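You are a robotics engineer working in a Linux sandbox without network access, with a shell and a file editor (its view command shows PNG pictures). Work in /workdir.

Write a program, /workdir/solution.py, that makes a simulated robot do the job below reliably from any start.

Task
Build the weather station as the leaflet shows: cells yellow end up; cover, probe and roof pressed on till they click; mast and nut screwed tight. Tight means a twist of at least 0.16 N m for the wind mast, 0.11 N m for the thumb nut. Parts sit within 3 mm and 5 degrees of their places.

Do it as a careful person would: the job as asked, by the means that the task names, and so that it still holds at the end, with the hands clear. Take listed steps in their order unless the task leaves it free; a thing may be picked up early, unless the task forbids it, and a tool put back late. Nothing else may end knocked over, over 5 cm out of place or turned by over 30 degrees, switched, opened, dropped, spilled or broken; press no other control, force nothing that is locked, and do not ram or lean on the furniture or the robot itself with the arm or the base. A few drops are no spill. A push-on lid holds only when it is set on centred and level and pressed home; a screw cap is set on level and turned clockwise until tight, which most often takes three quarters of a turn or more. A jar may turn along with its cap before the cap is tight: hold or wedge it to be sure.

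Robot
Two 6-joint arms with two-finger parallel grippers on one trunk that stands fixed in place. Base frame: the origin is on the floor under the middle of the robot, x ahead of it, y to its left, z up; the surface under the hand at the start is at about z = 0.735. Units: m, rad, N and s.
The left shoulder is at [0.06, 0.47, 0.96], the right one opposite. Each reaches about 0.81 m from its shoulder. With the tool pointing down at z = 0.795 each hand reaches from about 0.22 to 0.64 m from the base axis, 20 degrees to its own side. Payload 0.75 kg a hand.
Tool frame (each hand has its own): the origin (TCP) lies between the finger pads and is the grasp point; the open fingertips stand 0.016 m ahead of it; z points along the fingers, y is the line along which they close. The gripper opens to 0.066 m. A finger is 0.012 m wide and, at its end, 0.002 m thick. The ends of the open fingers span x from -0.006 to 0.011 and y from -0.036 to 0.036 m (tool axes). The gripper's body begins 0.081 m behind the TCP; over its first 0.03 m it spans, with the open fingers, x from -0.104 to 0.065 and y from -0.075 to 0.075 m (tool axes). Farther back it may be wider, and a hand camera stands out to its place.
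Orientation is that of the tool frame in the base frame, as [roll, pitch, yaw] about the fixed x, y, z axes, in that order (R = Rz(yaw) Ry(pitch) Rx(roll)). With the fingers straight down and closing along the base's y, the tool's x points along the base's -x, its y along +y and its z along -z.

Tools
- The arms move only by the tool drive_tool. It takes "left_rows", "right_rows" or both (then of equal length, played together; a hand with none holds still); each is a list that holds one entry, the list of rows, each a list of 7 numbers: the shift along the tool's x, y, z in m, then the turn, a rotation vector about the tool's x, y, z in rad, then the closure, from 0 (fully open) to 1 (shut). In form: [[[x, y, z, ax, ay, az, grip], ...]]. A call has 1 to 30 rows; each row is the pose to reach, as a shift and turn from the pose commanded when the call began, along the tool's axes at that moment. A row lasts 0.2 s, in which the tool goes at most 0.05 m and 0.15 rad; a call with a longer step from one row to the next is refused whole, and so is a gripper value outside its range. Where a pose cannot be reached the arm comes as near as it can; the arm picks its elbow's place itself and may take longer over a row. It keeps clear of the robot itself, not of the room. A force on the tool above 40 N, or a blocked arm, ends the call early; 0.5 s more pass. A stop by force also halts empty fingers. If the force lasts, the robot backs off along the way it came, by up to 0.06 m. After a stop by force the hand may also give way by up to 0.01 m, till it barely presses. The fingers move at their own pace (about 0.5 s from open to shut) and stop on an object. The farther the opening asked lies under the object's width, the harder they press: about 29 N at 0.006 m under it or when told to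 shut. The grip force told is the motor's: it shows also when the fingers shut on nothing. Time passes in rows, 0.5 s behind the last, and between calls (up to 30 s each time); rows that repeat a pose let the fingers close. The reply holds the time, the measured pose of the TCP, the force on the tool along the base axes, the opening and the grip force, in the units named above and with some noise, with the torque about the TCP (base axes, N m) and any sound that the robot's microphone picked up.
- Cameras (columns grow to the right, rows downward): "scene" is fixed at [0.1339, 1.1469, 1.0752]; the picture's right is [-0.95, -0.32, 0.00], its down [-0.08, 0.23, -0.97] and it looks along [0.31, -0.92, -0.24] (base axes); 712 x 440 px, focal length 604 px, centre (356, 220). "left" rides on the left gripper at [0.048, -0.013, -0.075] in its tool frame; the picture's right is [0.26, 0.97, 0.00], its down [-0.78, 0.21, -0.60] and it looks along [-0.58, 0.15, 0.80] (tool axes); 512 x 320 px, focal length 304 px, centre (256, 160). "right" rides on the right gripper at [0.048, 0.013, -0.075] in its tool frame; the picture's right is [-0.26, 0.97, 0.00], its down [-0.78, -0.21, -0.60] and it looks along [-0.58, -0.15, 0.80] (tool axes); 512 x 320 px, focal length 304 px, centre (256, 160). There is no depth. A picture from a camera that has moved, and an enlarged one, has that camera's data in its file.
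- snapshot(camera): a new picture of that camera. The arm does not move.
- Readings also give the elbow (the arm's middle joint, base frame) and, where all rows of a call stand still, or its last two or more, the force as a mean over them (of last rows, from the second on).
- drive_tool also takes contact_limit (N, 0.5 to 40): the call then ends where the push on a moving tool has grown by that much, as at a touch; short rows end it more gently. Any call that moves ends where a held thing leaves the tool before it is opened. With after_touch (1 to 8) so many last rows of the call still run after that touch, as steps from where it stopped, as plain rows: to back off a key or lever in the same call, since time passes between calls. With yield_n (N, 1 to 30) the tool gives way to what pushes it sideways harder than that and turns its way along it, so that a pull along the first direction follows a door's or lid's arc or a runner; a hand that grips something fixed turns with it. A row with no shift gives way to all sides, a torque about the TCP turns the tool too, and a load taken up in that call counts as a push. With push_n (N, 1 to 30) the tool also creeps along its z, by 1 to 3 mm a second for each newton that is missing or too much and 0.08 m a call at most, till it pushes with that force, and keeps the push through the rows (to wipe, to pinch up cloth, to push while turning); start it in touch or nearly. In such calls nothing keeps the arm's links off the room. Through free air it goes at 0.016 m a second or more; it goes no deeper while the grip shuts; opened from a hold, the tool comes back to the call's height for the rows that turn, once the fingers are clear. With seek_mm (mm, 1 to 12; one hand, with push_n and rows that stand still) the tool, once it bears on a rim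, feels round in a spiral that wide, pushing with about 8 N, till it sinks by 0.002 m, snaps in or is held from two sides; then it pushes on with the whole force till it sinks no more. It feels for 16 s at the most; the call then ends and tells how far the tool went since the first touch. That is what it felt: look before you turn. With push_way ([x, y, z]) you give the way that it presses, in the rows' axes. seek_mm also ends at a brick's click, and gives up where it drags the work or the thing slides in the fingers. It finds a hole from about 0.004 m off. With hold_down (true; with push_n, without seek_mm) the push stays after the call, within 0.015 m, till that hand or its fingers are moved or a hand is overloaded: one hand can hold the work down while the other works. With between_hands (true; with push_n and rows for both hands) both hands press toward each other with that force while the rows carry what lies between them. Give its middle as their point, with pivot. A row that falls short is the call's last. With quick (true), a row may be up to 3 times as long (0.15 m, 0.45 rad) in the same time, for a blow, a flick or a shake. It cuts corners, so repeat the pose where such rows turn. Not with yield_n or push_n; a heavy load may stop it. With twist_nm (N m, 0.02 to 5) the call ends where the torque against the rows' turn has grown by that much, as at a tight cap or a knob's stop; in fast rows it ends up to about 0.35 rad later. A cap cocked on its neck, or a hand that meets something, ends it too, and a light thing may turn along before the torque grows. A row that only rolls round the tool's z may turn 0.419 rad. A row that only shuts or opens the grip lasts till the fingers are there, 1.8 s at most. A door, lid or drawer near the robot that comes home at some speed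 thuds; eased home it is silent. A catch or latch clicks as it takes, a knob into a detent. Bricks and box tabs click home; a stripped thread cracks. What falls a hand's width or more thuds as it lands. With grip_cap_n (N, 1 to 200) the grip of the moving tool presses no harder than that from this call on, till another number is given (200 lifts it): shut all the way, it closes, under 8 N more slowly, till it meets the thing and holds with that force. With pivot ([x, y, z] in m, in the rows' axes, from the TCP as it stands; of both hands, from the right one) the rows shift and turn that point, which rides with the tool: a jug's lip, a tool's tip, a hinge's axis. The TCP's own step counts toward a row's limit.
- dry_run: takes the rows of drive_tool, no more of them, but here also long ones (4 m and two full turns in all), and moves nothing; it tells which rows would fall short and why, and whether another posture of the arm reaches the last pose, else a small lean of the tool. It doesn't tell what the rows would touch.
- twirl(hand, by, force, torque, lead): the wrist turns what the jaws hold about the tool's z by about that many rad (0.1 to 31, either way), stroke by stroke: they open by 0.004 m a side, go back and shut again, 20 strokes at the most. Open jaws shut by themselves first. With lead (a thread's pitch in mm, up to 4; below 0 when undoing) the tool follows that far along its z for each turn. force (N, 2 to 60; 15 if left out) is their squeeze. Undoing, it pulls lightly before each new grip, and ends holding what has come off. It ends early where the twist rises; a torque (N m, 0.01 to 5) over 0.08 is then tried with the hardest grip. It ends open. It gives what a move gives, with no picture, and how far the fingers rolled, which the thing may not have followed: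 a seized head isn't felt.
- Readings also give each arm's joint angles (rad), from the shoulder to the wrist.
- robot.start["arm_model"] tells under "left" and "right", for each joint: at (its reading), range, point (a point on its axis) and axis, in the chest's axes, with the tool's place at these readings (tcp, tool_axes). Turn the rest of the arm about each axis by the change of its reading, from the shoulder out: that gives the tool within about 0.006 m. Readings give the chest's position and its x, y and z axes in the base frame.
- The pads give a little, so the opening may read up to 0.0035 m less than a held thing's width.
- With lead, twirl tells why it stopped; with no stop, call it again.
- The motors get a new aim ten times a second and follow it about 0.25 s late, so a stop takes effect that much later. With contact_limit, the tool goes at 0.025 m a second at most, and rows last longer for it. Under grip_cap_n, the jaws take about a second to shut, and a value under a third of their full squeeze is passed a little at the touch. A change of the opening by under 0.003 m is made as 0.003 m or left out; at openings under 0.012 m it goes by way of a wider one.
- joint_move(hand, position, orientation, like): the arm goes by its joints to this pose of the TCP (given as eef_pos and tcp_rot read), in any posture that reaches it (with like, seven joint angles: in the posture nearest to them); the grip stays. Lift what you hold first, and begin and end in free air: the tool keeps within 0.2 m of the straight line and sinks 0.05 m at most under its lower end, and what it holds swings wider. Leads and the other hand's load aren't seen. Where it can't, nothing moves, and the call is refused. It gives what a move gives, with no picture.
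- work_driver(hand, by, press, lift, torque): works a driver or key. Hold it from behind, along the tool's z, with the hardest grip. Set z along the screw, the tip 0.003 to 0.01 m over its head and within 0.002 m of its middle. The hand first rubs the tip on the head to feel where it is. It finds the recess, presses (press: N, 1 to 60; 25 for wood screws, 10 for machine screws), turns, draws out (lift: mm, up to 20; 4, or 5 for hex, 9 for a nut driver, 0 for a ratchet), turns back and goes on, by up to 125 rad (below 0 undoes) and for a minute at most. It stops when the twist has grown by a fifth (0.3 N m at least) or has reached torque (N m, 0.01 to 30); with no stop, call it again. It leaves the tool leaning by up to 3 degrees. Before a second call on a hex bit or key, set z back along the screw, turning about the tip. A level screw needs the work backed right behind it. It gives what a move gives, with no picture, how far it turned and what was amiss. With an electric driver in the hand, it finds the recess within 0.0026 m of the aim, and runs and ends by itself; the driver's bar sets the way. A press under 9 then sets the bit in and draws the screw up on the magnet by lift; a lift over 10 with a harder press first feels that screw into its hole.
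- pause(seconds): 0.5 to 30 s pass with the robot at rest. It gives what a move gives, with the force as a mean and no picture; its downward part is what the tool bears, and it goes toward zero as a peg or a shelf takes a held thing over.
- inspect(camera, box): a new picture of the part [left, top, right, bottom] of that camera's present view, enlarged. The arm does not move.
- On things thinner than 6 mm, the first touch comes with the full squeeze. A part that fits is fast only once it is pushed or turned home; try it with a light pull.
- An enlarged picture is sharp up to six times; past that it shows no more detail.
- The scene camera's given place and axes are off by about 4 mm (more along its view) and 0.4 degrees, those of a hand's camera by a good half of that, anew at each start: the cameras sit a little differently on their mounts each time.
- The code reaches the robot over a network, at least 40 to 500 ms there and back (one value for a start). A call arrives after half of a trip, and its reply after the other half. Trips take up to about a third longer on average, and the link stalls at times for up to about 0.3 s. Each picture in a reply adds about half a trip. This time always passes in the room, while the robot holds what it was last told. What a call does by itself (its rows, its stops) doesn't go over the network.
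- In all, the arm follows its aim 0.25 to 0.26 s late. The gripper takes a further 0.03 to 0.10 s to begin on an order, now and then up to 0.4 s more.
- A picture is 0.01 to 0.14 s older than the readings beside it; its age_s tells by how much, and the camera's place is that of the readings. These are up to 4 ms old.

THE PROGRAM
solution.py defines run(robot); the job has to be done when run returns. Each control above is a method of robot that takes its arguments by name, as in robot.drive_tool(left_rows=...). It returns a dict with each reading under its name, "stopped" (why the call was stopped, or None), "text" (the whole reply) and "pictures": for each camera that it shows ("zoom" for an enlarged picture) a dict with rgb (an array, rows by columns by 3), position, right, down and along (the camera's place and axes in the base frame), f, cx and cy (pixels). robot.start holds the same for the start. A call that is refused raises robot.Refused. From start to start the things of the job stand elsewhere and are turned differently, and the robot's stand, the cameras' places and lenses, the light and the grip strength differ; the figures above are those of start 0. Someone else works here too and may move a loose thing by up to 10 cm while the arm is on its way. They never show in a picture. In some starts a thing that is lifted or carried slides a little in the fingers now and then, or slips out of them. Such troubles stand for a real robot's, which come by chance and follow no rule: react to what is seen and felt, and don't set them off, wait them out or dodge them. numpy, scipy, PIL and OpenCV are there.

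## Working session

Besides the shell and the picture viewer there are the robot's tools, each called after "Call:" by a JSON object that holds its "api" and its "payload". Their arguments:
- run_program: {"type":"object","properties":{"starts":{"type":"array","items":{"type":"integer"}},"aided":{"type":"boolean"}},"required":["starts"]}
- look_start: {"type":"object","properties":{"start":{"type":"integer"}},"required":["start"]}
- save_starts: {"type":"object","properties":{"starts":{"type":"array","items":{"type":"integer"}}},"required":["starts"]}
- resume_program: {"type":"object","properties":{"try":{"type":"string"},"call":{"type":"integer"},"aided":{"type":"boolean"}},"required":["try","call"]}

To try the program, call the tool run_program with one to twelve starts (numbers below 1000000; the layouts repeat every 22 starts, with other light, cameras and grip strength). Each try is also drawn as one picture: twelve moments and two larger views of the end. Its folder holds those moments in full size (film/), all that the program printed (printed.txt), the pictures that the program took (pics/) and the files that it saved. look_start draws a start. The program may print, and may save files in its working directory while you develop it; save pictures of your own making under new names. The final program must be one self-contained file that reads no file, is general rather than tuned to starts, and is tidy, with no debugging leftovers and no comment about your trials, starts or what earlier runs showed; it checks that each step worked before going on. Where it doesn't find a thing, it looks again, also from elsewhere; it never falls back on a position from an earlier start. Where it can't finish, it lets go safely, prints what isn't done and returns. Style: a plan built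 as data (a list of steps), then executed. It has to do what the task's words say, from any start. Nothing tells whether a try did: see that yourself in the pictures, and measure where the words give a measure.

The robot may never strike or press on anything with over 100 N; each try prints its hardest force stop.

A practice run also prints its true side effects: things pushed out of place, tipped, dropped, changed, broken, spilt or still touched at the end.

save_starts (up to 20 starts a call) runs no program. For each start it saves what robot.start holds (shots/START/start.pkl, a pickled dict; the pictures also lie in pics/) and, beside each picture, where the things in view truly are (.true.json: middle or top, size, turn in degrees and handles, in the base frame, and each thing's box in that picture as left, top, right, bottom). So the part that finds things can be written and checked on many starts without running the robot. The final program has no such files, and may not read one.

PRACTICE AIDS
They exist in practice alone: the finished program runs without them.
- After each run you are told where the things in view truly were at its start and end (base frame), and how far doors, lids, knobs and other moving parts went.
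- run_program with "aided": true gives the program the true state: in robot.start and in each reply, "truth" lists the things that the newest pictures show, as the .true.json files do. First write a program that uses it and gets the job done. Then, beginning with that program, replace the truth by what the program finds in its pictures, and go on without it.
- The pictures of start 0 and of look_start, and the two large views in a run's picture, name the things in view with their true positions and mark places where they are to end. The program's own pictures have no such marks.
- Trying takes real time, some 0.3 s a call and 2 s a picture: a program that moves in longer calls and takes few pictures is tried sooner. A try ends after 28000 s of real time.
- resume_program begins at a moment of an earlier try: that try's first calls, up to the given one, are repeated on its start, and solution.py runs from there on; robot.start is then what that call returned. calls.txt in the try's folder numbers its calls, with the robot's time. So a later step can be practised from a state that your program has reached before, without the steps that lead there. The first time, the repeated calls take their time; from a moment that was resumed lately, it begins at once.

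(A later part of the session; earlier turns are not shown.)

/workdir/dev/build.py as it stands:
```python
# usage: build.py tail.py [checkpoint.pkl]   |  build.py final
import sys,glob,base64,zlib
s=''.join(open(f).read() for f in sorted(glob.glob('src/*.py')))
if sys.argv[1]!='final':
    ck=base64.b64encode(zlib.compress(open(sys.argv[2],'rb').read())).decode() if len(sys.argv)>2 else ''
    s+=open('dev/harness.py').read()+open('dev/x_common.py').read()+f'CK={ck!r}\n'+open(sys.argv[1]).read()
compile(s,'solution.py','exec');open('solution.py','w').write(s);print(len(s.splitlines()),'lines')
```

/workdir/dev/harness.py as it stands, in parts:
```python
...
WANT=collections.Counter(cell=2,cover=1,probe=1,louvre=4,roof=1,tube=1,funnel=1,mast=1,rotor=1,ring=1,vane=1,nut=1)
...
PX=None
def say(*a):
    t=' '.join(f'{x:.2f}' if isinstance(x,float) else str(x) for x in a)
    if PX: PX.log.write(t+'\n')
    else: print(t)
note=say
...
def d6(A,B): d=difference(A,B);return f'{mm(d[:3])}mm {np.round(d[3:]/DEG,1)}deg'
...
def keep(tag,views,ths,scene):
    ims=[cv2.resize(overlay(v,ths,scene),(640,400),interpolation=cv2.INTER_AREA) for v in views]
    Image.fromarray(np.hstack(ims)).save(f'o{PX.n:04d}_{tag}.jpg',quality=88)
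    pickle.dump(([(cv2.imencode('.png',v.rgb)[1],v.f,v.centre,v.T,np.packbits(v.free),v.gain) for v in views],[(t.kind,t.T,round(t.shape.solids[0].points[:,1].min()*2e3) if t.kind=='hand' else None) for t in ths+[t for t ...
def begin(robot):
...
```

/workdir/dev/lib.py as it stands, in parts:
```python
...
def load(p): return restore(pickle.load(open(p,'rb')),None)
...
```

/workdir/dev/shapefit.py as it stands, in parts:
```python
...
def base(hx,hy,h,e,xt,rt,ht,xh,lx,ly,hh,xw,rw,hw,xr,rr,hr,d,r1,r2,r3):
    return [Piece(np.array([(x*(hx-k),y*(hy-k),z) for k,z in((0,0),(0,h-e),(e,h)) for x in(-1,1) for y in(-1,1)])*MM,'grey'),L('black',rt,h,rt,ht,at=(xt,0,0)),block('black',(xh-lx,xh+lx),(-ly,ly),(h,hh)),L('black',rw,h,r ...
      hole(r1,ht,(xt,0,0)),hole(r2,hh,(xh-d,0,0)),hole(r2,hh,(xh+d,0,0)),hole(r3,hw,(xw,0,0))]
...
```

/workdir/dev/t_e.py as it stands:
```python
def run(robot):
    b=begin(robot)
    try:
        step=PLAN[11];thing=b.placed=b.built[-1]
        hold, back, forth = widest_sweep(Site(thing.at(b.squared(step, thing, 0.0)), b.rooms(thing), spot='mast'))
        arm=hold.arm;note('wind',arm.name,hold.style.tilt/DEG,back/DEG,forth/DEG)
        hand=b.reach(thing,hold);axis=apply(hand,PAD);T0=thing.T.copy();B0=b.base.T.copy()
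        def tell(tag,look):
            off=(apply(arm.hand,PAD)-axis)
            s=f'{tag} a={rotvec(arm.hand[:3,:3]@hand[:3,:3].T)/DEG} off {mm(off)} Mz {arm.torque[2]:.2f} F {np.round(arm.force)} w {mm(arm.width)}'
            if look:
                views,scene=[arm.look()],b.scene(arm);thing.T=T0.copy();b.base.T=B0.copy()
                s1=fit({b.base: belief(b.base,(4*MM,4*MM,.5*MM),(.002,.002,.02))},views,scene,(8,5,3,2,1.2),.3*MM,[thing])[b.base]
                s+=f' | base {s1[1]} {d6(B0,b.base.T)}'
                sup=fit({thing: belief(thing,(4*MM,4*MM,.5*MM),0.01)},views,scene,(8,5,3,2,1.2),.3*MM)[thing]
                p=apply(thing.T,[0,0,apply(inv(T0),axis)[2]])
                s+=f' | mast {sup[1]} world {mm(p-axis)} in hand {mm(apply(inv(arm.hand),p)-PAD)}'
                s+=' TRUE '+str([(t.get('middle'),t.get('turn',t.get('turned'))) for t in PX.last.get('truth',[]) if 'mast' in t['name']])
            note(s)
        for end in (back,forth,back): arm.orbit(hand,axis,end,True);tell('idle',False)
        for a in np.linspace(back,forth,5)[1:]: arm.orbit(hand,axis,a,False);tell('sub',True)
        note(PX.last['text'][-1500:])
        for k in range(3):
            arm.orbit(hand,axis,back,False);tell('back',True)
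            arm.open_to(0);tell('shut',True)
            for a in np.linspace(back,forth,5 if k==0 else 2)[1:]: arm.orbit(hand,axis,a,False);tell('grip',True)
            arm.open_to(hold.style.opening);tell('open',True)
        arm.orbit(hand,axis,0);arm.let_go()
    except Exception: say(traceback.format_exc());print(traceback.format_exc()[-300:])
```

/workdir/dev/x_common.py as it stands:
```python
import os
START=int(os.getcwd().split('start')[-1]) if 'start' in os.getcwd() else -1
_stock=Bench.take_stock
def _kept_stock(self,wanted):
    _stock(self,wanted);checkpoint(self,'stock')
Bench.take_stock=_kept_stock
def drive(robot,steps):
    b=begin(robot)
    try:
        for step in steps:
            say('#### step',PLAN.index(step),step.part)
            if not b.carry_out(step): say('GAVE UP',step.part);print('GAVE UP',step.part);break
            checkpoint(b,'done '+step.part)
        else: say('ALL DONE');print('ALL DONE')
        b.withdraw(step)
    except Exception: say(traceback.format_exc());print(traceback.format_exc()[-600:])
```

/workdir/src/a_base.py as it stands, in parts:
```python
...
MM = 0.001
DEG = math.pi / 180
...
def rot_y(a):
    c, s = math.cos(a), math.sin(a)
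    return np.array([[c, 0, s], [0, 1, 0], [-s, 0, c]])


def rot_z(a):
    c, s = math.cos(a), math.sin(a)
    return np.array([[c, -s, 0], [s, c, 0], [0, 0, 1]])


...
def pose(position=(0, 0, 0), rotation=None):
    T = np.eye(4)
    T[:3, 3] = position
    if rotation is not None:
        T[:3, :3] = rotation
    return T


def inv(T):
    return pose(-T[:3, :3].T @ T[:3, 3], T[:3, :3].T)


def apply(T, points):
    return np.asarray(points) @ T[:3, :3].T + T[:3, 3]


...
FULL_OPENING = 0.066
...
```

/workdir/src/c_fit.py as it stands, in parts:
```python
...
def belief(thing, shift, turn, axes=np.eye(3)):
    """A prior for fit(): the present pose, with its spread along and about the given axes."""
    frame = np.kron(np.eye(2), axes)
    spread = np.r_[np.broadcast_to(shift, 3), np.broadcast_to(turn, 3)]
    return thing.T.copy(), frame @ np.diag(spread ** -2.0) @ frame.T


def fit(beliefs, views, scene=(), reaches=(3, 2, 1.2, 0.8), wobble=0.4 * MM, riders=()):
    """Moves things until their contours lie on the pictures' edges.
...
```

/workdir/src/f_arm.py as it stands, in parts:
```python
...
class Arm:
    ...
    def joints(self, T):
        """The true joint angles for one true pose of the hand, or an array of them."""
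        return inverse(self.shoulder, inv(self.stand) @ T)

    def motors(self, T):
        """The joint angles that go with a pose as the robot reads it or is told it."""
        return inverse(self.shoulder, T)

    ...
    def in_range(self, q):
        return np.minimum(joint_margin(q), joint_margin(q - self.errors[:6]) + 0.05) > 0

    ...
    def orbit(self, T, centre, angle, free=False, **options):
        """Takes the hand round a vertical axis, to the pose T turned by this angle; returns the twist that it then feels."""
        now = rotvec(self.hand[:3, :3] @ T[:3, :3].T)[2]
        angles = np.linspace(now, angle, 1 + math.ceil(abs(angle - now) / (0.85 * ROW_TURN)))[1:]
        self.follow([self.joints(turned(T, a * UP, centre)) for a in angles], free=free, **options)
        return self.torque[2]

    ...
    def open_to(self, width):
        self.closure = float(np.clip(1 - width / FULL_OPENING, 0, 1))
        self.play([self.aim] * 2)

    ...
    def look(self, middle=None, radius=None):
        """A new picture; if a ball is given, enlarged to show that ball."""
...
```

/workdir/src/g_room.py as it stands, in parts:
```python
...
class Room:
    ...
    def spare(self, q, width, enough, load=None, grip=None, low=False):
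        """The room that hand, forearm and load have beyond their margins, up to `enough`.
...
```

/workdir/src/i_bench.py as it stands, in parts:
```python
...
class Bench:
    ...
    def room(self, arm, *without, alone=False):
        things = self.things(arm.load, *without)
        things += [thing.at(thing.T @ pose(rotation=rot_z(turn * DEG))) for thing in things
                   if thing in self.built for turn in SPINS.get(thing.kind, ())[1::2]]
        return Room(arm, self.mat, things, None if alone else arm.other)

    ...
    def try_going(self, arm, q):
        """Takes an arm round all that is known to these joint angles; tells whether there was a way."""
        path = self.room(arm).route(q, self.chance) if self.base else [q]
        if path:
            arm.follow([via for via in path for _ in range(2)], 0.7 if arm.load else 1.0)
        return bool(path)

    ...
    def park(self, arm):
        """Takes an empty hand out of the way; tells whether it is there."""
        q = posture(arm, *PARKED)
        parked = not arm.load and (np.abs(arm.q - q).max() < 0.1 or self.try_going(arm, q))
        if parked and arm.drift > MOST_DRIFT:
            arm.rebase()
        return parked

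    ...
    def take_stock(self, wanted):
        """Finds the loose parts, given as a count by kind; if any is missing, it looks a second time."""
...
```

Call:
{"api": "resume_program", "payload": {"try": "032_start2", "call": 127, "aided": true}}

```text
start 2: the program ran to its end; ended at 373 s after 52 calls; force stops 0; side effects: none; picture: runs/034_start2/film.png
truly, at the start (base frame, m): penlight cell middle [0.688, 0.356, 0.769], turned -11.0 degrees; penlight cell middle [0.526, 0.564, 0.76], turned 20.0 degrees; shield louvre middle [0.436, 0.295, 0.75], turned -105.0 degrees; shield louvre middle [0.393, 0.416, 0.75], turned -166.0 degrees; shield louvre middle [0.435, 0.192, 0.75], turned -101.0 degrees; shield louvre middle [0.395, 0.113, 0.75], turned -8.0 degrees; rain tube middle [0.413, 0.005, 0.779], turned -129.0 degrees; rain funnel middle [0.474, -0.16, 0.76], turned -101.0 degrees; cup rotor middle [0.649, -0.34, 0.752], turned 10.0 degrees; spacer ring middle [0.49, -0.365, 0.739], turned 108.0 degrees; wind vane middle [0.615, -0.229, 0.764], turned -10.0 degrees; cell cover middle [0.582, 0.314, 0.758], turned 98.0 degrees; temperature probe middle [0.63, 0.315, 0.786], turned -90.0 degrees; shield roof middle [0.665, 0.54, 0.751], turned -112.0 degrees; wind mast middle [0.54, -0.125, 0.834], turned -90.0 degrees; thumb nut middle [0.51, -0.29, 0.752], turned 70.0 degrees
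truly, at the end (base frame, m): penlight cell middle [0.688, 0.356, 0.769], turned -11.0 degrees; penlight cell middle [0.526, 0.564, 0.76], turned 20.0 degrees; shield louvre middle [0.436, 0.295, 0.75], turned -105.0 degrees; shield louvre middle [0.393, 0.416, 0.75], turned -166.0 degrees; shield louvre middle [0.435, 0.192, 0.75], turned -101.0 degrees; shield louvre middle [0.395, 0.113, 0.75], turned -8.0 degrees; rain tube middle [0.413, 0.005, 0.779], turned -128.0 degrees; rain funnel middle [0.474, -0.16, 0.76], turned -100.0 degrees; cup rotor middle [0.649, -0.34, 0.752], turned 10.0 degrees; spacer ring middle [0.49, -0.365, 0.739], turned 108.0 degrees; wind vane middle [0.615, -0.229, 0.764], turned -10.0 degrees; cell cover middle [0.582, 0.314, 0.758], turned 98.0 degrees; temperature probe middle [0.63, 0.315, 0.786], turned -90.0 degrees; shield roof middle [0.666, 0.541, 0.751], turned -111.0 degrees; wind mast middle [0.539, 0.066, 0.86], turned -163.0 degrees; thumb nut middle [0.51, -0.29, 0.752], turned 70.0 degrees
```

```bash
cd /workdir; grep -v swoop runs/034_start2/log.txt | cut -c1-260 | sed -e 's/Mz.*w [0-9.]* //' 
```

```text
resumed left [ 0.2 -0.2  0.2]mm [ 0.1  0.  -0. ]deg 65.90
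resumed right [-0.2 -0.1  0.1]mm [0. 0. 0.]deg 29.80
wind left 20.00 63.00 -63.00
pre (0.8571428571428571, 42) 0.86 [-0.5 -0.4 -0.3]mm [-0. -0. -0.]deg
idle a=[-0.39  0.35 62.16] off [-1.4 -4.2 -1.3] Mz -0.14 F [-16.  16.  -0.] w 30.0
idle a=[  0.33   0.03 -62.49] off [ 2.3  3.7 -1.3] Mz 0.10 F [-19.  13.  -0.] w 30.0
idle a=[-0.27  0.1  62.76] off [-2.  -1.3  0.4] Mz -0.08 F [-16.  17.  -1.] w 30.0
sub a=[ 0.49  0.09 32.09] off [ 0.5 -1.1 -0.8] | base 125 [-0.3  0.4 -0.2]mm [-0.  -0.  -0.2]deg | mast 50 world [0.4 0.7 0.1] in hand [ 0.1  1.8 -1. ] TRUE [(None, None)]
sub a=[0.18 0.01 0.24] off [ 1.4  0.4 -0.6] | base 92 [-0.5  0.5  0. ]mm [-0.   0.  -0.1]deg | mast 54 world [ 1.  -0.1  0.4] in hand [-0.3 -0.6 -1. ] TRUE [(None, None)]
sub a=[  0.28   0.25 -31.66] off [ 1.8 -0.5 -1.1] | base 340 [-0.8  1.6  0.2]mm [-0.   0.1 -0.3]deg | mast 53 world [0.  0.1 0.4] in hand [ 0.7 -1.5 -1.8] TRUE [(None, None)]
sub a=[  0.34   0.44 -62.83] off [ 0.3  1.3 -2.8] | base 498 [-0.  -5.   0.3]mm [-0.   0.1 -0.8]deg | mast 52 world [-0.3 -4.8  0.4] in hand [-6.8  0.7 -1. ] TRUE [(None, None)]
taken
back a=[ 0.24  0.36 62.45] off [-3.  -2.5 -1.6] | base 120 [ 0.5 -3.2  0.1]mm [ 0.1 -0.  -0.5]deg | mast 54 world [ 1.3 -2.7  0.4] in hand [-4.3 -1.9 -0.6] TRUE [(None, None)]
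shut a=[-0.02  0.26 62.6 ] off [-3.1 -3.7 -1.3] | base 109 [-0.1 -2.3  0.2]mm [ 0.1 -0.  -0.5]deg | mast 43 world [ 1.5 -1.4  0.3] in hand [-5.4  0.4  0.2] TRUE [(None, None)]
grip a=[ 0.82  0.46 32.21] off [-1.2  1.5 -1.4] | base 113 [0.  1.  0.2]mm [ 0.   0.1 -0.3]deg | mast 44 world [3.  1.3 0.5] in hand [-4.6  0.3 -0.4] TRUE [(None, None)]
grip a=[0.67 0.85 0.71] off [ 1.2  2.3 -0.9] | base 57 [0.4 2.5 0.1]mm [-0.2  0.1  0.4]deg | mast 41 world [4.8 0.5 0.6] in hand [-4.2  0.8 -0.1] TRUE [(None, None)]
grip a=[  0.2    0.65 -31.31] off [ 1.5  2.6 -1.8] | base 309 [-0.9  2.9  0.4]mm [-0.  -0.  -0.3]deg | mast 34 world [ 2.  -1.8  0.5] in hand [-4.9 -1.  -0.7] TRUE [(None, None)]
grip a=[  0.25  -0.31 -63.76] off [-0.1 -2.2 -2.1] | base 490 [-0.2 -5.5  0.1]mm [-0.   0.1 -0.9]deg | mast 44 world [-0.6 -7.1  0.3] in hand [-5.3  0.6 -0.6] TRUE [(None, None)]
open a=[  0.28   0.22 -63.41] off [ 1.3  0.7 -3.3] | base 492 [-0.6 -6.1  0.3]mm [-0.   0.1 -0.9]deg | mast 49 world [-0.9 -5.5  0.4] in hand [-7.5 -0.7 -1.2] TRUE [(None, None)]
back a=[ 0.08  0.08 62.42] off [-1.6 -3.1 -1.4] | base 125 [ 0.3 -3.5  0.1]mm [ 0.1 -0.  -0.6]deg | mast 53 world [ 0.7 -3.2  0.2] in hand [-2.5 -1.  -0.8] TRUE [(None, None)]
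shut a=[-0.1   0.1  62.66] off [-1.3 -3.8 -1.3] | base 116 [ 0.1 -3.   0.1]mm [ 0.1 -0.  -0.6]deg | mast 39 world [ 1.1 -2.4  0.3] in hand [-3.1  0.4 -0.5] TRUE [(None, None)]
grip a=[  0.08  -0.14 -63.8 ] off [-0.7 -4.1 -1.7] | base 490 [-0.3 -5.9  0.2]mm [-0.   0.1 -1.1]deg | mast 44 world [-0.9 -7.1  0.5] in hand [-3.5  0.5 -1. ] TRUE [(None, None)]
open a=[ -0.17   0.06 -63.52] off [-0.8 -3.5 -2.1] | base 509 [-0.3 -5.6  0.3]mm [-0.   0.1 -0.9]deg | mast 51 world [-0.7 -5.6  0.5] in hand [-2.8  0.5 -1.7] TRUE [(None, None)]
back a=[ 0.47  0.01 62.65] off [-2.6 -1.  -2.2] | base 124 [ 0.1 -2.3  0.1]mm [ 0.1 -0.  -0.6]deg | mast 50 world [ 0.3 -2.1  0.1] in hand [-2.9 -2.1 -1.5] TRUE [(None, None)]
shut a=[ 0.17  0.04 62.86] off [-2.6 -3.3 -1.9] | base 114 [-0.6 -2.   0.1]mm [ 0.1 -0.  -0.7]deg | mast 43 world [ 0.5 -1.3  0.4] in hand [-4.1  0.6 -0.9] TRUE [(None, None)]
grip a=[  0.24  -0.12 -63.84] off [-0.7 -1.  -2.4] | base 489 [-1.  -4.   0.1]mm [-0.   0.1 -0.9]deg | mast 43 world [-1.4 -4.2  0.3] in hand [-4.   0.  -1.5] TRUE [(None, None)]
open a=[  0.17   0.54 -63.29] off [ 1.8  2.5 -3.4] | base 480 [-1.1 -5.5  0.4]mm [-0.  0. -1.]deg | mast 48 world [-1.5 -4.7  0.5] in hand [-8.6 -1.7 -1.1] TRUE [(None, None)]
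```

```bash
cd /workdir; ls runs/034_start2/pics | head; ls runs/034_start2/pics/*true* 2>/dev/null | head -3; cat $(ls shots/*/pics/*.true.json | head -1) | head -c 700; python3 - <<'E'
import pickle,glob
s=pickle.load(open(glob.glob('/workdir/shots/*/start.pkl')[0],'rb'));print(s.keys());print(s['arm_model']['left'])
E
```

```text
158_zoom.json
158_zoom.png
164_left.json
164_left.png
173_left.json
173_left.png
175_left.json
175_left.png
177_left.json
177_left.png
{"time_s": 0.0, "things": [{"name": "penlight cell", "centre": [0.611, 0.104, 0.769], "size": [0.014, 0.014, 0.05], "yaw": 56.0, "tilt": 0, "foot_top_z": [0.744, 0.794]}, {"name": "penlight cell", "centre": [0.583, 0.55, 0.769], "size": [0.014, 0.014, 0.05], "yaw": -136.0, "tilt": 0, "foot_top_z": [0.744, 0.794]}, {"name": "shield louvre", "centre": [0.386, 0.139, 0.75], "size": [0.052, 0.052, 0.013], "yaw": 74.0, "tilt": 19, "foot_top_z": [0.733, 0.766]}, {"name": "shield louvre", "centre": [0.378, 0.513, 0.748], "size": [0.052, 0.052, 0.013], "yaw": 134.0, "tilt": 15, "foot_top_z": [0.732, 0.763], "box": [451, 0, 504, 40]}, {"name": "shield louvre", "centre": [0.437, 0.35, 0.75], "size": [dict_keys(['stopped', 'text', 'clock', 'left_eef_pos', 'left_tcp_rot', 'left_ft_force', 'left_torque', 'left_width', 'left_grip_force', 'left_joint angles', 'left_elbow', 'right_eef_pos', 'right_tcp_rot', 'right_ft_force', 'right_torque', 'right_width', 'right_grip_force', 'right_joint angles', 'right_elbow', 'chest position', 'chest axes', 'pictures', 'arm_model'])
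{'at': [0.89762, 0.24295, 0.0, 1.26554, 0.00209, 1.64916, 0.89466], 'range': [[-3.05433, 3.05433], [-1.81514, 1.22173], [0.0, 0.0], [0.03491, 3.10669], [-3.05433, 3.05433], [-1.8326, 2.19911], [-3.05433, 3.05433]], 'point': [[0.06, 0.47, -0.0481], [0.06, 0.47, 0.0], [0.06, 0.47, 0.0], [0.141, 0.3684, 0.2769], [0.2655, 0.2123, 0.2893], [0.3277, 0.1343, 0.2955], [0.3265, 0.1355, 0.1908]], 'axis': [[0.0, 0.0, -1.0], [0.7818, 0.6235, 0.0], [0.0, 0.0, 0.0], [0.7818, 0.6235, 0.0], [-0.6223, 0.7803, -0.0621], [0.7819, 0.6234, -0.002], [0.0117, -0.0114, 0.9999]], 'slides': [False, False, False, False, False, False, False], 'tcp': [0.3255, 0.1366, 0.0958], 'tool_axes': [[-0.9999, 0.0023, 0.0109], [0.0024, 0.9999, 0.0114], [-0.0109, 0.0114, -0.9999]]}
```

```bash
cd /workdir; python3 - <<'E'
s=open('dev/t_e.py').read()
s=s.replace("[(t.get('middle'),t.get('turn',t.get('turned'))) for t in PX.last.get('truth',[]) if 'mast' in t['name']])","[(t['centre'],t['yaw'],t['tilt']) for t in PX.last.get('truth',[]) if 'mast' in t['name']])+str(PX.last.get('left_joint angles'))+str(np.round(arm.motors(arm.read),3).tolist());keep(tag,views,[thing,b.base],scene)")
i=s.index("        for end in (back,forth,back)");j=s.index("        arm.orbit(hand,axis,0)")
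s=s[:i]+"        tell('mid',True)\n        for a in (-30,-45,-55,-63,-55,-45,0,45,55,63,55,45,0,-63,0): arm.orbit(hand,axis,a*DEG,True);tell('sub',True)\n"+s[j:]
open('dev/t_e2.py','w').write(s)
E
python3 dev/build.py dev/t_e2.py runs/032_start2/ck127.pkl
```

```text
2325 lines
```

Call:
{"api": "resume_program", "payload": {"try": "032_start2", "call": 127, "aided": true}}

```text
start 2: the program ran to its end; ended at 335 s after 42 calls; force stops 0; side effects: none; picture: runs/035_start2/film.png
truly, at the start (base frame, m): penlight cell middle [0.688, 0.356, 0.769], turned -11.0 degrees; penlight cell middle [0.526, 0.564, 0.76], turned 20.0 degrees; shield louvre middle [0.436, 0.295, 0.75], turned -105.0 degrees; shield louvre middle [0.393, 0.416, 0.75], turned -166.0 degrees; shield louvre middle [0.435, 0.192, 0.75], turned -101.0 degrees; shield louvre middle [0.395, 0.113, 0.75], turned -8.0 degrees; rain tube middle [0.413, 0.005, 0.779], turned -129.0 degrees; rain funnel middle [0.474, -0.16, 0.76], turned -101.0 degrees; cup rotor middle [0.649, -0.34, 0.752], turned 10.0 degrees; spacer ring middle [0.49, -0.365, 0.739], turned 108.0 degrees; wind vane middle [0.615, -0.229, 0.764], turned -10.0 degrees; cell cover middle [0.582, 0.314, 0.758], turned 98.0 degrees; temperature probe middle [0.63, 0.315, 0.786], turned -90.0 degrees; shield roof middle [0.665, 0.54, 0.751], turned -112.0 degrees; wind mast middle [0.54, -0.125, 0.834], turned -90.0 degrees; thumb nut middle [0.51, -0.29, 0.752], turned 70.0 degrees
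truly, at the end (base frame, m): penlight cell middle [0.688, 0.356, 0.769], turned -11.0 degrees; penlight cell middle [0.526, 0.564, 0.76], turned 20.0 degrees; shield louvre middle [0.436, 0.295, 0.75], turned -105.0 degrees; shield louvre middle [0.393, 0.416, 0.75], turned -166.0 degrees; shield louvre middle [0.435, 0.192, 0.75], turned -101.0 degrees; shield louvre middle [0.395, 0.113, 0.75], turned -8.0 degrees; rain tube middle [0.413, 0.005, 0.779], turned -128.0 degrees; rain funnel middle [0.474, -0.16, 0.76], turned -100.0 degrees; cup rotor middle [0.649, -0.34, 0.752], turned 10.0 degrees; spacer ring middle [0.49, -0.365, 0.739], turned 108.0 degrees; wind vane middle [0.615, -0.229, 0.764], turned -10.0 degrees; cell cover middle [0.582, 0.314, 0.758], turned 98.0 degrees; temperature probe middle [0.63, 0.315, 0.786], turned -90.0 degrees; shield roof middle [0.665, 0.541, 0.751], turned -111.0 degrees; wind mast middle [0.54, 0.065, 0.861], turned -150.0 degrees; thumb nut middle [0.51, -0.29, 0.752], turned 70.0 degrees
```

```bash
cd /workdir; grep -v swoop runs/035_start2/log.txt | sed -e 's/Mz.*w [0-9.]* //' -e 's/in hand.*TRUE/T/' -e 's/a=\[[^]]* \([-0-9.]*\) *\]/\1/'| cut -c1-300
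```

```text
resumed left [ 0.2 -0.2  0.2]mm [ 0.1  0.  -0. ]deg 65.90
resumed right [-0.2 -0.1  0.1]mm [0. 0. 0.]deg 29.80
wind left 20.00 63.00 -63.00
pre (0.8367346938775511, 41) 0.84 [-0.4 -0.4 -0.1]mm [ 0. -0. -0.]deg
mid 0.03 off [-1.3  0.2  0. ] | base 89 [-0.7  0.1  0. ]mm [-0.   0.  -0.1]deg | mast 55 world [ 0.4 -0.2  0.4] T [([0.54, 0.065, 0.861], -150.0, 0)]None[-0.693, 0.826, 0.984, -0.052, 0.945, 0.006]
sub -29.87 off [ 3.2  0.2 -0.6] | base 335 [-0.9  1.4  0.3]mm [-0.   0.  -0.3]deg | mast 51 world [-0.3  0.3  0.3] T [([0.54, 0.065, 0.861], -150.0, 0)]None[-0.629, 0.883, 0.881, -0.265, 1.045, 0.664]
sub  off [1.3 0.9 0.5] | base 428 [-0.7  0.5  0.2]mm [-0.   0.1 -0.4]deg | mast 53 world [-0.6 -0.7  0.4] T [([0.54, 0.065, 0.861], -150.0, 0)]None[-0.607, 0.942, 0.763, -0.332, 1.176, 0.939]
sub -54.86 off [-0.6  0.2 -0.9] | base 462 [-0.2  0.1 -0.2]mm [ 0.   0.1 -0.3]deg | mast 55 world [-0.2 -0.5 -0.2] T [([0.54, 0.065, 0.861], -150.0, 0)]None[-0.599, 1.002, 0.65, -0.359, 1.281, 1.108]
sub -62.89 off [-0.1 -0.2  0. ] | base 505 [-0.5 -5.4  0.2]mm [-0.   0.  -0.8]deg | mast 50 world [-0.9 -5.1  0.4] T [([0.54, 0.065, 0.861], -150.0, 0)]None[-0.591, 1.09, 0.473, -0.375, 1.413, 1.222]
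sub -55.49 off [-1.5  0.1 -1.2] | base 462 [-0.   0.1 -0.1]mm [-0.   0.1 -0.3]deg | mast 54 world [-0.1 -0.2 -0.2] T [([0.54, 0.065, 0.861], -150.0, 0)]None[-0.597, 0.999, 0.659, -0.369, 1.278, 1.124]
sub -45.45 off [-1.2 -0.6  0.2] | base 411 [-0.4  0.8  0.3]mm [-0.   0.1 -0.4]deg | mast 53 world [-0.2 -0.5  0.4] T [([0.54, 0.065, 0.861], -150.0, 0)]None[-0.607, 0.94, 0.769, -0.345, 1.177, 0.956]
sub -0.14 off [-0.8 -0.7  0. ] | base 89 [-0.5  0.3  0. ]mm [-0.   0.  -0.1]deg | mast 54 world [0.3 0.  0.2] T [([0.54, 0.065, 0.861], -150.0, 0)]None[-0.693, 0.829, 0.98, -0.056, 0.943, 0.01]
sub 44.76 off [ 1.2 -1.4  0.1] | base 123 [-0.4  0.1 -0.2]mm [-0.  -0.  -0.2]deg | mast 50 world [0.8 0.5 0.1] T [([0.54, 0.065, 0.861], -150.0, 0)]None[-0.775, 0.943, 0.76, 0.225, 1.17, -0.927]
sub 54.96 off [-0.8 -0.9 -0. ] | base 133 [-0.1  0.1 -0. ]mm [ 0.  -0.  -0.2]deg | mast 54 world [0.8 0.5 0.1] T [([0.54, 0.065, 0.861], -150.0, 0)]None[-0.789, 1.003, 0.644, 0.257, 1.284, -1.1]
sub 62.44 off [-1.6 -2.3 -0.8] | base 124 [ 0.2 -3.2  0.2]mm [ 0.1  0.  -0.5]deg | mast 52 world [ 0.6 -3.   0.3] T [([0.54, 0.065, 0.861], -150.0, 0)]None[-0.797, 1.085, 0.483, 0.269, 1.404, -1.209]
sub 55.41 off [ 0.9  2.3 -1.1] | base 135 [0.  0.  0.1]mm [ 0.  -0.  -0.2]deg | mast 51 world [0.8 0.4 0.4] T [([0.54, 0.065, 0.861], -150.0, 0)]None[-0.785, 1.007, 0.64, 0.263, 1.29, -1.104]
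sub 45.62 off [ 1.4  1.6 -0.7] | base 124 [-0.4  0.4 -0.1]mm [ 0.  -0.  -0.1]deg | mast 54 world [0.6 0.8 0. ] T [([0.54, 0.065, 0.861], -150.0, 0)]None[-0.773, 0.945, 0.758, 0.23, 1.181, -0.938]
sub 0.33 off [ 1.6 -0.1  0.1] | base 91 [-0.4  0.2  0.2]mm [-0.   0.  -0.2]deg | mast 56 world [0.3 0.1 0.4] T [([0.54, 0.065, 0.861], -150.0, 0)]None[-0.693, 0.836, 0.966, -0.045, 0.951, -0.001]
sub -62.68 off [1.9 2.3 0.2] | base 489 [-0.  -4.6  0. ]mm [-0.   0.1 -0.7]deg | mast 50 world [-0.3 -4.   0.1] T [([0.54, 0.065, 0.861], -150.0, 0)]None[-0.586, 1.087, 0.48, -0.375, 1.409, 1.224]
sub  off [-2.4 -2.3  1.3] | base 85 [-0.5  0.4  0.1]mm [-0.1  0.  -0.1]deg | mast 50 world [0.2 0.4 0.4] T [([0.54, 0.065, 0.861], -150.0, 0)]None[-0.695, 0.823, 0.987, -0.063, 0.939, 0.024]
```

```bash
cd /workdir; python3 - <<'E'
s=open('dev/t_e2.py').read()
s=s.replace("for a in (-30,-45,-55,-63,-55,-45,0,45,55,63,55,45,0,-63,0): arm.orbit(hand,axis,a*DEG,True);tell('sub',True)","for a in (-55,-58,-61,-64,-66,-55,55,64,0): arm.orbit(hand,axis,a*DEG,True);note({k:v for k,v in PX.last.items() if k.startswith(('left_j','left_el','chest'))},[l for l in PX.last['text'].split('\\n') if not l.startswith(('right','left_'))]);tell('sub',True)")
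open('dev/t_e2.py','w').write(s)
E
python3 dev/build.py dev/t_e2.py runs/032_start2/ck127.pkl
```

```text
2325 lines
```

Call:
{"api": "resume_program", "payload": {"try": "032_start2", "call": 127}}

```text
start 2: the program ran to its end; ended at 322 s after 30 calls; force stops 0; side effects: none; picture: runs/036_start2/film.png
truly, at the start (base frame, m): penlight cell middle [0.688, 0.356, 0.769], turned -11.0 degrees; penlight cell middle [0.526, 0.564, 0.76], turned 20.0 degrees; shield louvre middle [0.436, 0.295, 0.75], turned -105.0 degrees; shield louvre middle [0.393, 0.416, 0.75], turned -166.0 degrees; shield louvre middle [0.435, 0.192, 0.75], turned -101.0 degrees; shield louvre middle [0.395, 0.113, 0.75], turned -8.0 degrees; rain tube middle [0.413, 0.005, 0.779], turned -129.0 degrees; rain funnel middle [0.474, -0.16, 0.76], turned -101.0 degrees; cup rotor middle [0.649, -0.34, 0.752], turned 10.0 degrees; spacer ring middle [0.49, -0.365, 0.739], turned 108.0 degrees; wind vane middle [0.615, -0.229, 0.764], turned -10.0 degrees; cell cover middle [0.582, 0.314, 0.758], turned 98.0 degrees; temperature probe middle [0.63, 0.315, 0.786], turned -90.0 degrees; shield roof middle [0.665, 0.54, 0.751], turned -112.0 degrees; wind mast middle [0.54, -0.125, 0.834], turned -90.0 degrees; thumb nut middle [0.51, -0.29, 0.752], turned 70.0 degrees
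truly, at the end (base frame, m): penlight cell middle [0.688, 0.356, 0.769], turned -11.0 degrees; penlight cell middle [0.526, 0.564, 0.76], turned 20.0 degrees; shield louvre middle [0.436, 0.295, 0.75], turned -105.0 degrees; shield louvre middle [0.393, 0.416, 0.75], turned -166.0 degrees; shield louvre middle [0.435, 0.192, 0.75], turned -101.0 degrees; shield louvre middle [0.395, 0.113, 0.75], turned -8.0 degrees; rain tube middle [0.413, 0.005, 0.779], turned -128.0 degrees; rain funnel middle [0.474, -0.16, 0.76], turned -100.0 degrees; cup rotor middle [0.649, -0.34, 0.752], turned 10.0 degrees; spacer ring middle [0.49, -0.365, 0.739], turned 108.0 degrees; wind vane middle [0.615, -0.229, 0.764], turned -10.0 degrees; cell cover middle [0.582, 0.314, 0.758], turned 98.0 degrees; temperature probe middle [0.63, 0.315, 0.786], turned -90.0 degrees; shield roof middle [0.665, 0.541, 0.751], turned -111.0 degrees; wind mast middle [0.54, 0.065, 0.861], turned -150.0 degrees; thumb nut middle [0.51, -0.29, 0.752], turned 70.0 degrees
```

```bash
cd /workdir; grep -v swoop runs/036_start2/log.txt | sed -e 's/in hand.*TRUE/T/' -e 's/a=\[[^]]* \([-0-9.]*\) *\]/\1/'| cut -c1-500
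```

```text
resumed left [ 0.2 -0.2  0.2]mm [ 0.1  0.  -0. ]deg 65.90
resumed right [-0.2 -0.1  0.1]mm [0. 0. 0.]deg 29.80
wind left 20.00 63.00 -63.00
pre (0.8297872340425532, 39) 0.83 [-0.5 -0.4  0.1]mm [ 0. -0. -0.]deg
mid 0.08 off [-1.  -0.6  0.2] Mz 0.01 F [ 1. -1.  5.] w 30.0 | base 91 [-0.7  0.1  0. ]mm [-0.   0.  -0.1]deg | mast 56 world [ 0.3 -0.2  0.3] T []None[-0.694, 0.825, 0.987, -0.054, 0.938, 0.005]
{'left_joint angles': [0.595, 1.007, 0.0, 0.642, 0.361, 1.278, -1.115], 'left_elbow': [0.2962, 0.3101, 1.07], 'chest position': [-0.0002, -0.0002, 0.9601], 'chest axes': [[1.0, 0.0, 0.0], [0.0, 1.0, 0.0], [0.0, 0.0, 1.0]]} ['clock: 298.3', "left joints allow a turn about the tool's z of: [1.92, -4.014]", 'chest position: [-0.0002, -0.0002, 0.9601]', 'chest axes: [[1.0, 0.0, 0.0], [0.0, 1.0, 0.0], [0.0, 0.0, 1.0]]']
sub -54.96 off [ 2.2  0.5 -1.5] Mz 0.09 F [-19.  13.  -1.] w 30.0 | base 455 [ 0.1 -0.2 -0.1]mm [-0.   0.1 -0.4]deg | mast 53 world [ 0.1 -0.5  0. ] T []None[-0.595, 1.006, 0.645, -0.363, 1.276, 1.116]
{'left_joint angles': [0.595, 1.033, 0.0, 0.59, 0.365, 1.323, -1.154], 'left_elbow': [0.2991, 0.3078, 1.062], 'chest position': [-0.0002, -0.0002, 0.9601], 'chest axes': [[1.0, 0.0, 0.0], [0.0, 1.0, 0.0], [0.0, 0.0, 1.0]]} ['clock: 300.1', "left joints allow a turn about the tool's z of: [1.745, -4.189]", 'chest position: [-0.0002, -0.0002, 0.9601]', 'chest axes: [[1.0, 0.0, 0.0], [0.0, 1.0, 0.0], [0.0, 0.0, 1.0]]']
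sub -57.77 off [ 0.9 -0.1 -0.9] Mz 0.00 F [-4.  2.  2.] w 30.0 | base 462 [ 0.  -0.4 -0.1]mm [-0.   0.1 -0.5]deg | mast 48 world [-0.  -1.6  0.2] T []None[-0.595, 1.032, 0.591, -0.366, 1.323, 1.153]
{'left_joint angles': [0.593, 1.066, 0.0, 0.522, 0.374, 1.379, -1.203], 'left_elbow': [0.3019, 0.3072, 1.0531], 'chest position': [-0.0002, -0.0002, 0.9601], 'chest axes': [[1.0, 0.0, 0.0], [0.0, 1.0, 0.0], [0.0, 0.0, 1.0]]} ['clock: 301.6', "left joints allow a turn about the tool's z of: [1.745, -4.189]", 'chest position: [-0.0002, -0.0002, 0.9601]', 'chest axes: [[1.0, 0.0, 0.0], [0.0, 1.0, 0.0], [0.0, 0.0, 1.0]]']
sub -61.32 off [-0.  -0.2 -0.3] Mz 0.00 F [-20.  13.  -1.] w 30.0 | base 464 [ 0.1 -3.2  0.2]mm [-0.   0.1 -0.7]deg | mast 52 world [-0.2 -3.2  0.2] T []None[-0.592, 1.069, 0.516, -0.374, 1.383, 1.202]
{'left_joint angles': [0.588, 1.089, 0.0, 0.476, 0.38, 1.412, -1.239], 'left_elbow': [0.3038, 0.307, 1.0459], 'chest position': [-0.0002, -0.0002, 0.9601], 'chest axes': [[1.0, 0.0, 0.0], [0.0, 1.0, 0.0], [0.0, 0.0, 1.0]]} ['clock: 303.3', "left joints allow a turn about the tool's z of: [1.745, -4.189]", 'chest position: [-0.0002, -0.0002, 0.9601]', 'chest axes: [[1.0, 0.0, 0.0], [0.0, 1.0, 0.0], [0.0, 0.0, 1.0]]']
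sub -63.63 off [0.1 0.4 0.6] Mz 0.01 F [-6.  5.  2.] w 30.0 | base 521 [-0.2 -4.9  0.1]mm [-0.   0.1 -0.8]deg | mast 49 world [-0.6 -5.3  0.4] T []None[-0.588, 1.085, 0.483, -0.382, 1.409, 1.24]
{'left_joint angles': [0.588, 1.115, 0.0, 0.431, 0.38, 1.447, -1.269], 'left_elbow': [0.306, 0.3059, 1.0391], 'chest position': [-0.0002, -0.0002, 0.9601], 'chest axes': [[1.0, 0.0, 0.0], [0.0, 1.0, 0.0], [0.0, 0.0, 1.0]]} ['clock: 305.0', "left joints allow a turn about the tool's z of: [1.745, -4.189]", 'chest position: [-0.0002, -0.0002, 0.9601]', 'chest axes: [[1.0, 0.0, 0.0], [0.0, 1.0, 0.0], [0.0, 0.0, 1.0]]']
sub -65.86 off [-0.3  1.4 -1.4] Mz 0.08 F [-14.   8.   1.] w 30.0 | base 562 [-0.3 -5.9  0.2]mm [-0.   0.1 -0.9]deg | mast 46 world [-0.8 -7.2  0.2] T []None[-0.587, 1.115, 0.429, -0.382, 1.448, 1.269]
{'left_joint angles': [0.597, 1.016, 0.0, 0.627, 0.37, 1.302, -1.119], 'left_elbow': [0.297, 0.309, 1.068], 'chest position': [-0.0002, -0.0002, 0.9601], 'chest axes': [[1.0, 0.0, 0.0], [0.0, 1.0, 0.0], [0.0, 0.0, 1.0]]} ['clock: 306.9', "left joints allow a turn about the tool's z of: [1.92, -4.014]", 'chest position: [-0.0002, -0.0002, 0.9601]', 'chest axes: [[1.0, 0.0, 0.0], [0.0, 1.0, 0.0], [0.0, 0.0, 1.0]]']
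sub -55.61 off [-1.3  0.  -1.4] Mz -0.10 F [ 24. -16.  -1.] w 30.0 | base 459 [-0.1  0.3  0. ]mm [-0.   0.1 -0.4]deg | mast 50 world [-0.  -0.5  0.1] T []None[-0.595, 1.016, 0.625, -0.371, 1.305, 1.119]
{'left_joint angles': [0.789, 1.004, 0.0, 0.648, -0.248, 1.283, 1.096], 'left_elbow': [0.2609, 0.2682, 1.071], 'chest position': [-0.0002, -0.0002, 0.9601], 'chest axes': [[1.0, 0.0, 0.0], [0.0, 1.0, 0.0], [0.0, 0.0, 1.0]]} ['clock: 312.0', "left joints allow a turn about the tool's z of: [4.014, -1.92]", 'chest position: [-0.0002, -0.0002, 0.9601]', 'chest axes: [[1.0, 0.0, 0.0], [0.0, 1.0, 0.0], [0.0, 0.0, 1.0]]']
sub 54.65 off [-2.6 -1.7 -2.5] Mz -0.08 F [-16.  16.   0.] w 30.0 | base 127 [-0.1  0.  -0.2]mm [ 0.  -0.  -0.2]deg | mast 51 world [1.5 0.8 0.1] T []None[-0.789, 1.0, 0.654, 0.248, 1.278, -1.096]
{'left_joint angles': [0.801, 1.105, 0.0, 0.442, -0.272, 1.438, 1.229], 'left_elbow': [0.2649, 0.258, 1.042], 'chest position': [-0.0002, -0.0002, 0.9601], 'chest axes': [[1.0, 0.0, 0.0], [0.0, 1.0, 0.0], [0.0, 0.0, 1.0]]} ['clock: 313.9', "left joints allow a turn about the tool's z of: [4.189, -1.745]", 'chest position: [-0.0002, -0.0002, 0.9601]', 'chest axes: [[1.0, 0.0, 0.0], [0.0, 1.0, 0.0], [0.0, 0.0, 1.0]]']
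sub 63.93 off [-2.7 -2.2  0.1] Mz -0.07 F [-15.  16.  -1.] w 30.0 | base 131 [ 0.4 -4.8  0.3]mm [ 0.1  0.  -0.7]deg | mast 53 world [ 1.2 -4.3  0.4] T []None[-0.8, 1.103, 0.444, 0.274, 1.436, -1.23]
{'left_joint angles': [0.689, 0.838, 0.0, 0.967, 0.051, 0.951, -0.003], 'left_elbow': [0.263, 0.3031, 1.1169], 'chest position': [-0.0002, -0.0002, 0.9601], 'chest axes': [[1.0, 0.0, 0.0], [0.0, 1.0, 0.0], [0.0, 0.0, 1.0]]} ['clock: 317.4', "left joints allow a turn about the tool's z of: [2.967, -2.967]", 'chest position: [-0.0002, -0.0002, 0.9601]', 'chest axes: [[1.0, 0.0, 0.0], [0.0, 1.0, 0.0], [0.0, 0.0, 1.0]]']
sub 0.44 off [ 2.8  1.7 -0.9] Mz 0.02 F [ 17. -14.  -4.] w 30.0 | base 95 [-0.2  0.2 -0. ]mm [-0.1  0.1 -0.2]deg | mast 57 world [ 0.9 -0.2  0.3] T []None[-0.688, 0.836, 0.969, -0.052, 0.949, 0.004]
```

```bash
cd /workdir
cat > dev/t_e3.py <<'E'
def run(robot):
    b=begin(robot)
    try:
        b.take_stock(WANT);B0=b.base.T.copy();rng=np.random.default_rng(1)
        for arm in b.arms:
            b.park(arm.other);arm.open_to(FULL_OPENING);room=b.room(arm);C=[]
            for _ in range(40000):
                target=apply(B0,[rng.uniform(-.1,.1),0,.02]);d=rng.uniform(.16,.34)
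                axes = rot_z(rng.uniform(0,6.3)) @ rot_y(math.pi / 2 + rng.uniform(.3,1.5)) @ rot_z(-math.pi / 2)
                q=arm.joints(pose(target,axes)@pose((0,0,-d),rot_z(rng.uniform(-1.2,1.2)))@inv(arm.true_mount))
                if arm.in_range(q):C.append(q)
            C=np.array(C)
            for tag,want in [('norm',{1:.6,2:1.1}),('q2',{1:.95,2:.95}),('q2',{1:1.06,2:.9}),('q2',{1:1.14,2:.85}),('q3',{1:.75,2:.65}),('q3',{1:.8,2:.5}),('q3',{1:.85,2:.35}),('both',{1:1.1,2:.45}),('q5',{4:2.08}),('q5',{4:.25}),('q6',{5:2.9}),('q4',{3:2.2}),('norm',{1:.3,2:1.4})]:
                cost=sum(np.abs(np.abs(C[:,k])-v) for k,v in want.items())+(0 if 1 in want else np.maximum(C[:,1]-.85,0)+np.maximum(.8-C[:,2],0))
                for q in itertools.islice((q for q in C[np.argsort(cost)] if room.spare(q,FULL_OPENING,15*MM)>=15*MM),3):
                    if b.try_going(arm,q):
                        views,scene=[arm.look()],b.scene(arm);b.base.T=B0.copy()
                        s1=fit({b.base: belief(b.base,(5*MM,5*MM,.5*MM),(.002,.002,.02))},views,scene,(9,6,4,2.5,1.5,1),.2*MM)[b.base]
                        note('E',arm.name,tag,arm.q,s1,d6(B0,b.base.T));keep(tag,views,[b.base],scene);b.base.T=B0.copy();break
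    except Exception: say(traceback.format_exc());print(traceback.format_exc()[-300:])
E
python3 dev/build.py dev/t_e3.py
```

```text
2322 lines
```

Call:
{"api": "run_program", "payload": {"starts": [2,7,5]}}

```text
start 2: the program ran to its end; ended at 342 s after 151 calls; force stops 0; side effects: none; picture: runs/037_start2/film.png
truly, at the start (base frame, m): penlight cell middle [0.688, 0.356, 0.769], turned -11.0 degrees; penlight cell middle [0.526, 0.564, 0.76], turned 20.0 degrees; shield louvre middle [0.436, 0.295, 0.75], turned -105.0 degrees; shield louvre middle [0.393, 0.416, 0.75], turned -166.0 degrees; shield louvre middle [0.435, 0.192, 0.75], turned -101.0 degrees; shield louvre middle [0.395, 0.113, 0.75], turned -8.0 degrees; rain tube middle [0.413, 0.005, 0.779], turned -129.0 degrees; rain funnel middle [0.474, -0.16, 0.76], turned -101.0 degrees; cup rotor middle [0.649, -0.34, 0.752], turned 10.0 degrees; spacer ring middle [0.49, -0.365, 0.739], turned 108.0 degrees; wind vane middle [0.615, -0.229, 0.764], turned -10.0 degrees; cell cover middle [0.582, 0.314, 0.758], turned 98.0 degrees; temperature probe middle [0.63, 0.315, 0.786], turned -90.0 degrees; shield roof middle [0.665, 0.54, 0.751], turned -112.0 degrees; wind mast middle [0.54, -0.125, 0.834], turned -90.0 degrees; thumb nut middle [0.51, -0.29, 0.752], turned 70.0 degrees
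truly, at the end (base frame, m): penlight cell middle [0.688, 0.356, 0.769], turned -11.0 degrees; penlight cell middle [0.526, 0.564, 0.76], turned 20.0 degrees; shield louvre middle [0.436, 0.295, 0.75], turned -105.0 degrees; shield louvre middle [0.393, 0.416, 0.75], turned -166.0 degrees; shield louvre middle [0.435, 0.192, 0.75], turned -101.0 degrees; shield louvre middle [0.395, 0.113, 0.75], turned -8.0 degrees; rain tube middle [0.413, 0.005, 0.779], turned -129.0 degrees; rain funnel middle [0.474, -0.16, 0.76], turned -101.0 degrees; cup rotor middle [0.649, -0.34, 0.752], turned 10.0 degrees; spacer ring middle [0.49, -0.365, 0.739], turned 108.0 degrees; wind vane middle [0.615, -0.229, 0.764], turned -10.0 degrees; cell cover middle [0.582, 0.314, 0.758], turned 98.0 degrees; temperature probe middle [0.63, 0.315, 0.786], turned -90.0 degrees; shield roof middle [0.665, 0.54, 0.751], turned -112.0 degrees; wind mast middle [0.54, -0.125, 0.834], turned -90.0 degrees; thumb nut middle [0.51, -0.29, 0.752], turned 70.0 degrees

start 7: the program ran to its end; ended at 352 s after 158 calls; force stops 0; side effects: none; picture: runs/037_start7/film.png
truly, at the start (base frame, m): penlight cell middle [0.451, 0.255, 0.769], turned 147.0 degrees; penlight cell middle [0.574, 0.383, 0.769], turned 103.0 degrees; shield louvre middle [0.432, 0.312, 0.75], turned 6.0 degrees; shield louvre middle [0.378, 0.412, 0.748], turned 115.0 degrees; shield louvre middle [0.438, 0.075, 0.75], turned -63.0 degrees; shield louvre middle [0.556, 0.294, 0.75], turned -152.0 degrees; rain tube middle [0.394, -0.178, 0.779], turned -122.0 degrees; rain funnel middle [0.494, -0.408, 0.751], turned 12.0 degrees; cup rotor middle [0.692, -0.405, 0.752], turned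 -114.0 degrees; spacer ring middle [0.444, -0.247, 0.748], turned 144.0 degrees; wind vane middle [0.645, -0.126, 0.764], turned -90.0 degrees; cell cover middle [0.574, 0.488, 0.757], turned -176.0 degrees; temperature probe middle [0.63, 0.265, 0.786], turned -90.0 degrees; shield roof middle [0.659, 0.458, 0.753], turned 135.0 degrees; wind mast middle [0.54, -0.175, 0.834], turned -90.0 degrees; thumb nut middle [0.57, -0.224, 0.752], turned 141.0 degrees
truly, at the end (base frame, m): penlight cell middle [0.451, 0.255, 0.769], turned 147.0 degrees; penlight cell middle [0.574, 0.383, 0.769], turned 103.0 degrees; shield louvre middle [0.432, 0.312, 0.75], turned 6.0 degrees; shield louvre middle [0.378, 0.412, 0.748], turned 115.0 degrees; shield louvre middle [0.438, 0.075, 0.75], turned -63.0 degrees; shield louvre middle [0.556, 0.294, 0.75], turned -152.0 degrees; rain tube middle [0.394, -0.178, 0.779], turned -122.0 degrees; rain funnel middle [0.494, -0.408, 0.751], turned 12.0 degrees; cup rotor middle [0.692, -0.405, 0.752], turned -114.0 degrees; spacer ring middle [0.444, -0.247, 0.748], turned 144.0 degrees; wind vane middle [0.645, -0.126, 0.764], turned -90.0 degrees; cell cover middle [0.574, 0.488, 0.757], turned -176.0 degrees; temperature probe middle [0.63, 0.265, 0.786], turned -90.0 degrees; shield roof middle [0.659, 0.458, 0.753], turned 135.0 degrees; wind mast middle [0.54, -0.175, 0.834], turned -90.0 degrees; thumb nut middle [0.57, -0.224, 0.752], turned 141.0 degrees

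start 5: the program ran to its end; ended at 410 s after 160 calls; force stops 0; side effects: none; picture: runs/037_start5/film.png
truly, at the start (base frame, m): penlight cell middle [0.52, 0.297, 0.769], turned -45.0 degrees; penlight cell middle [0.61, 0.319, 0.769], turned -119.0 degrees; shield louvre middle [0.454, -0.026, 0.75], turned -3.0 degrees; shield louvre middle [0.323, 0.23, 0.741], turned -53.0 degrees; shield louvre middle [0.449, 0.204, 0.75], turned -173.0 degrees; shield louvre middle [0.423, 0.095, 0.75], turned -174.0 degrees; rain tube middle [0.449, -0.428, 0.779], turned 109.0 degrees; rain funnel middle [0.393, -0.151, 0.76], turned 64.0 degrees; cup rotor middle [0.543, -0.478, 0.759], turned 3.0 degrees; spacer ring middle [0.586, -0.273, 0.748], turned -60.0 degrees; wind vane middle [0.636, -0.065, 0.764], turned 81.0 degrees; cell cover middle [0.627, 0.377, 0.758], turned -27.0 degrees; temperature probe middle [0.63, 0.165, 0.786], turned -90.0 degrees; shield roof middle [0.54, 0.374, 0.753], turned -92.0 degrees; wind mast middle [0.54, -0.275, 0.834], turned -90.0 degrees; thumb nut middle [0.392, -0.258, 0.752], turned 130.0 degrees
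truly, at the end (base frame, m): penlight cell middle [0.52, 0.297, 0.769], turned -45.0 degrees; penlight cell middle [0.61, 0.319, 0.769], turned -119.0 degrees; shield louvre middle [0.454, -0.026, 0.75], turned -3.0 degrees; shield louvre middle [0.323, 0.23, 0.741], turned -53.0 degrees; shield louvre middle [0.449, 0.204, 0.75], turned -173.0 degrees; shield louvre middle [0.423, 0.095, 0.75], turned -174.0 degrees; rain tube middle [0.449, -0.428, 0.779], turned 109.0 degrees; rain funnel middle [0.393, -0.151, 0.76], turned 64.0 degrees; cup rotor middle [0.543, -0.478, 0.759], turned 3.0 degrees; spacer ring middle [0.586, -0.273, 0.748], turned -60.0 degrees; wind vane middle [0.636, -0.065, 0.764], turned 81.0 degrees; cell cover middle [0.627, 0.377, 0.758], turned -27.0 degrees; temperature probe middle [0.63, 0.165, 0.786], turned -90.0 degrees; shield roof middle [0.54, 0.374, 0.753], turned -92.0 degrees; wind mast middle [0.54, -0.275, 0.834], turned -90.0 degrees; thumb nut middle [0.392, -0.258, 0.752], turned 130.0 degrees
```

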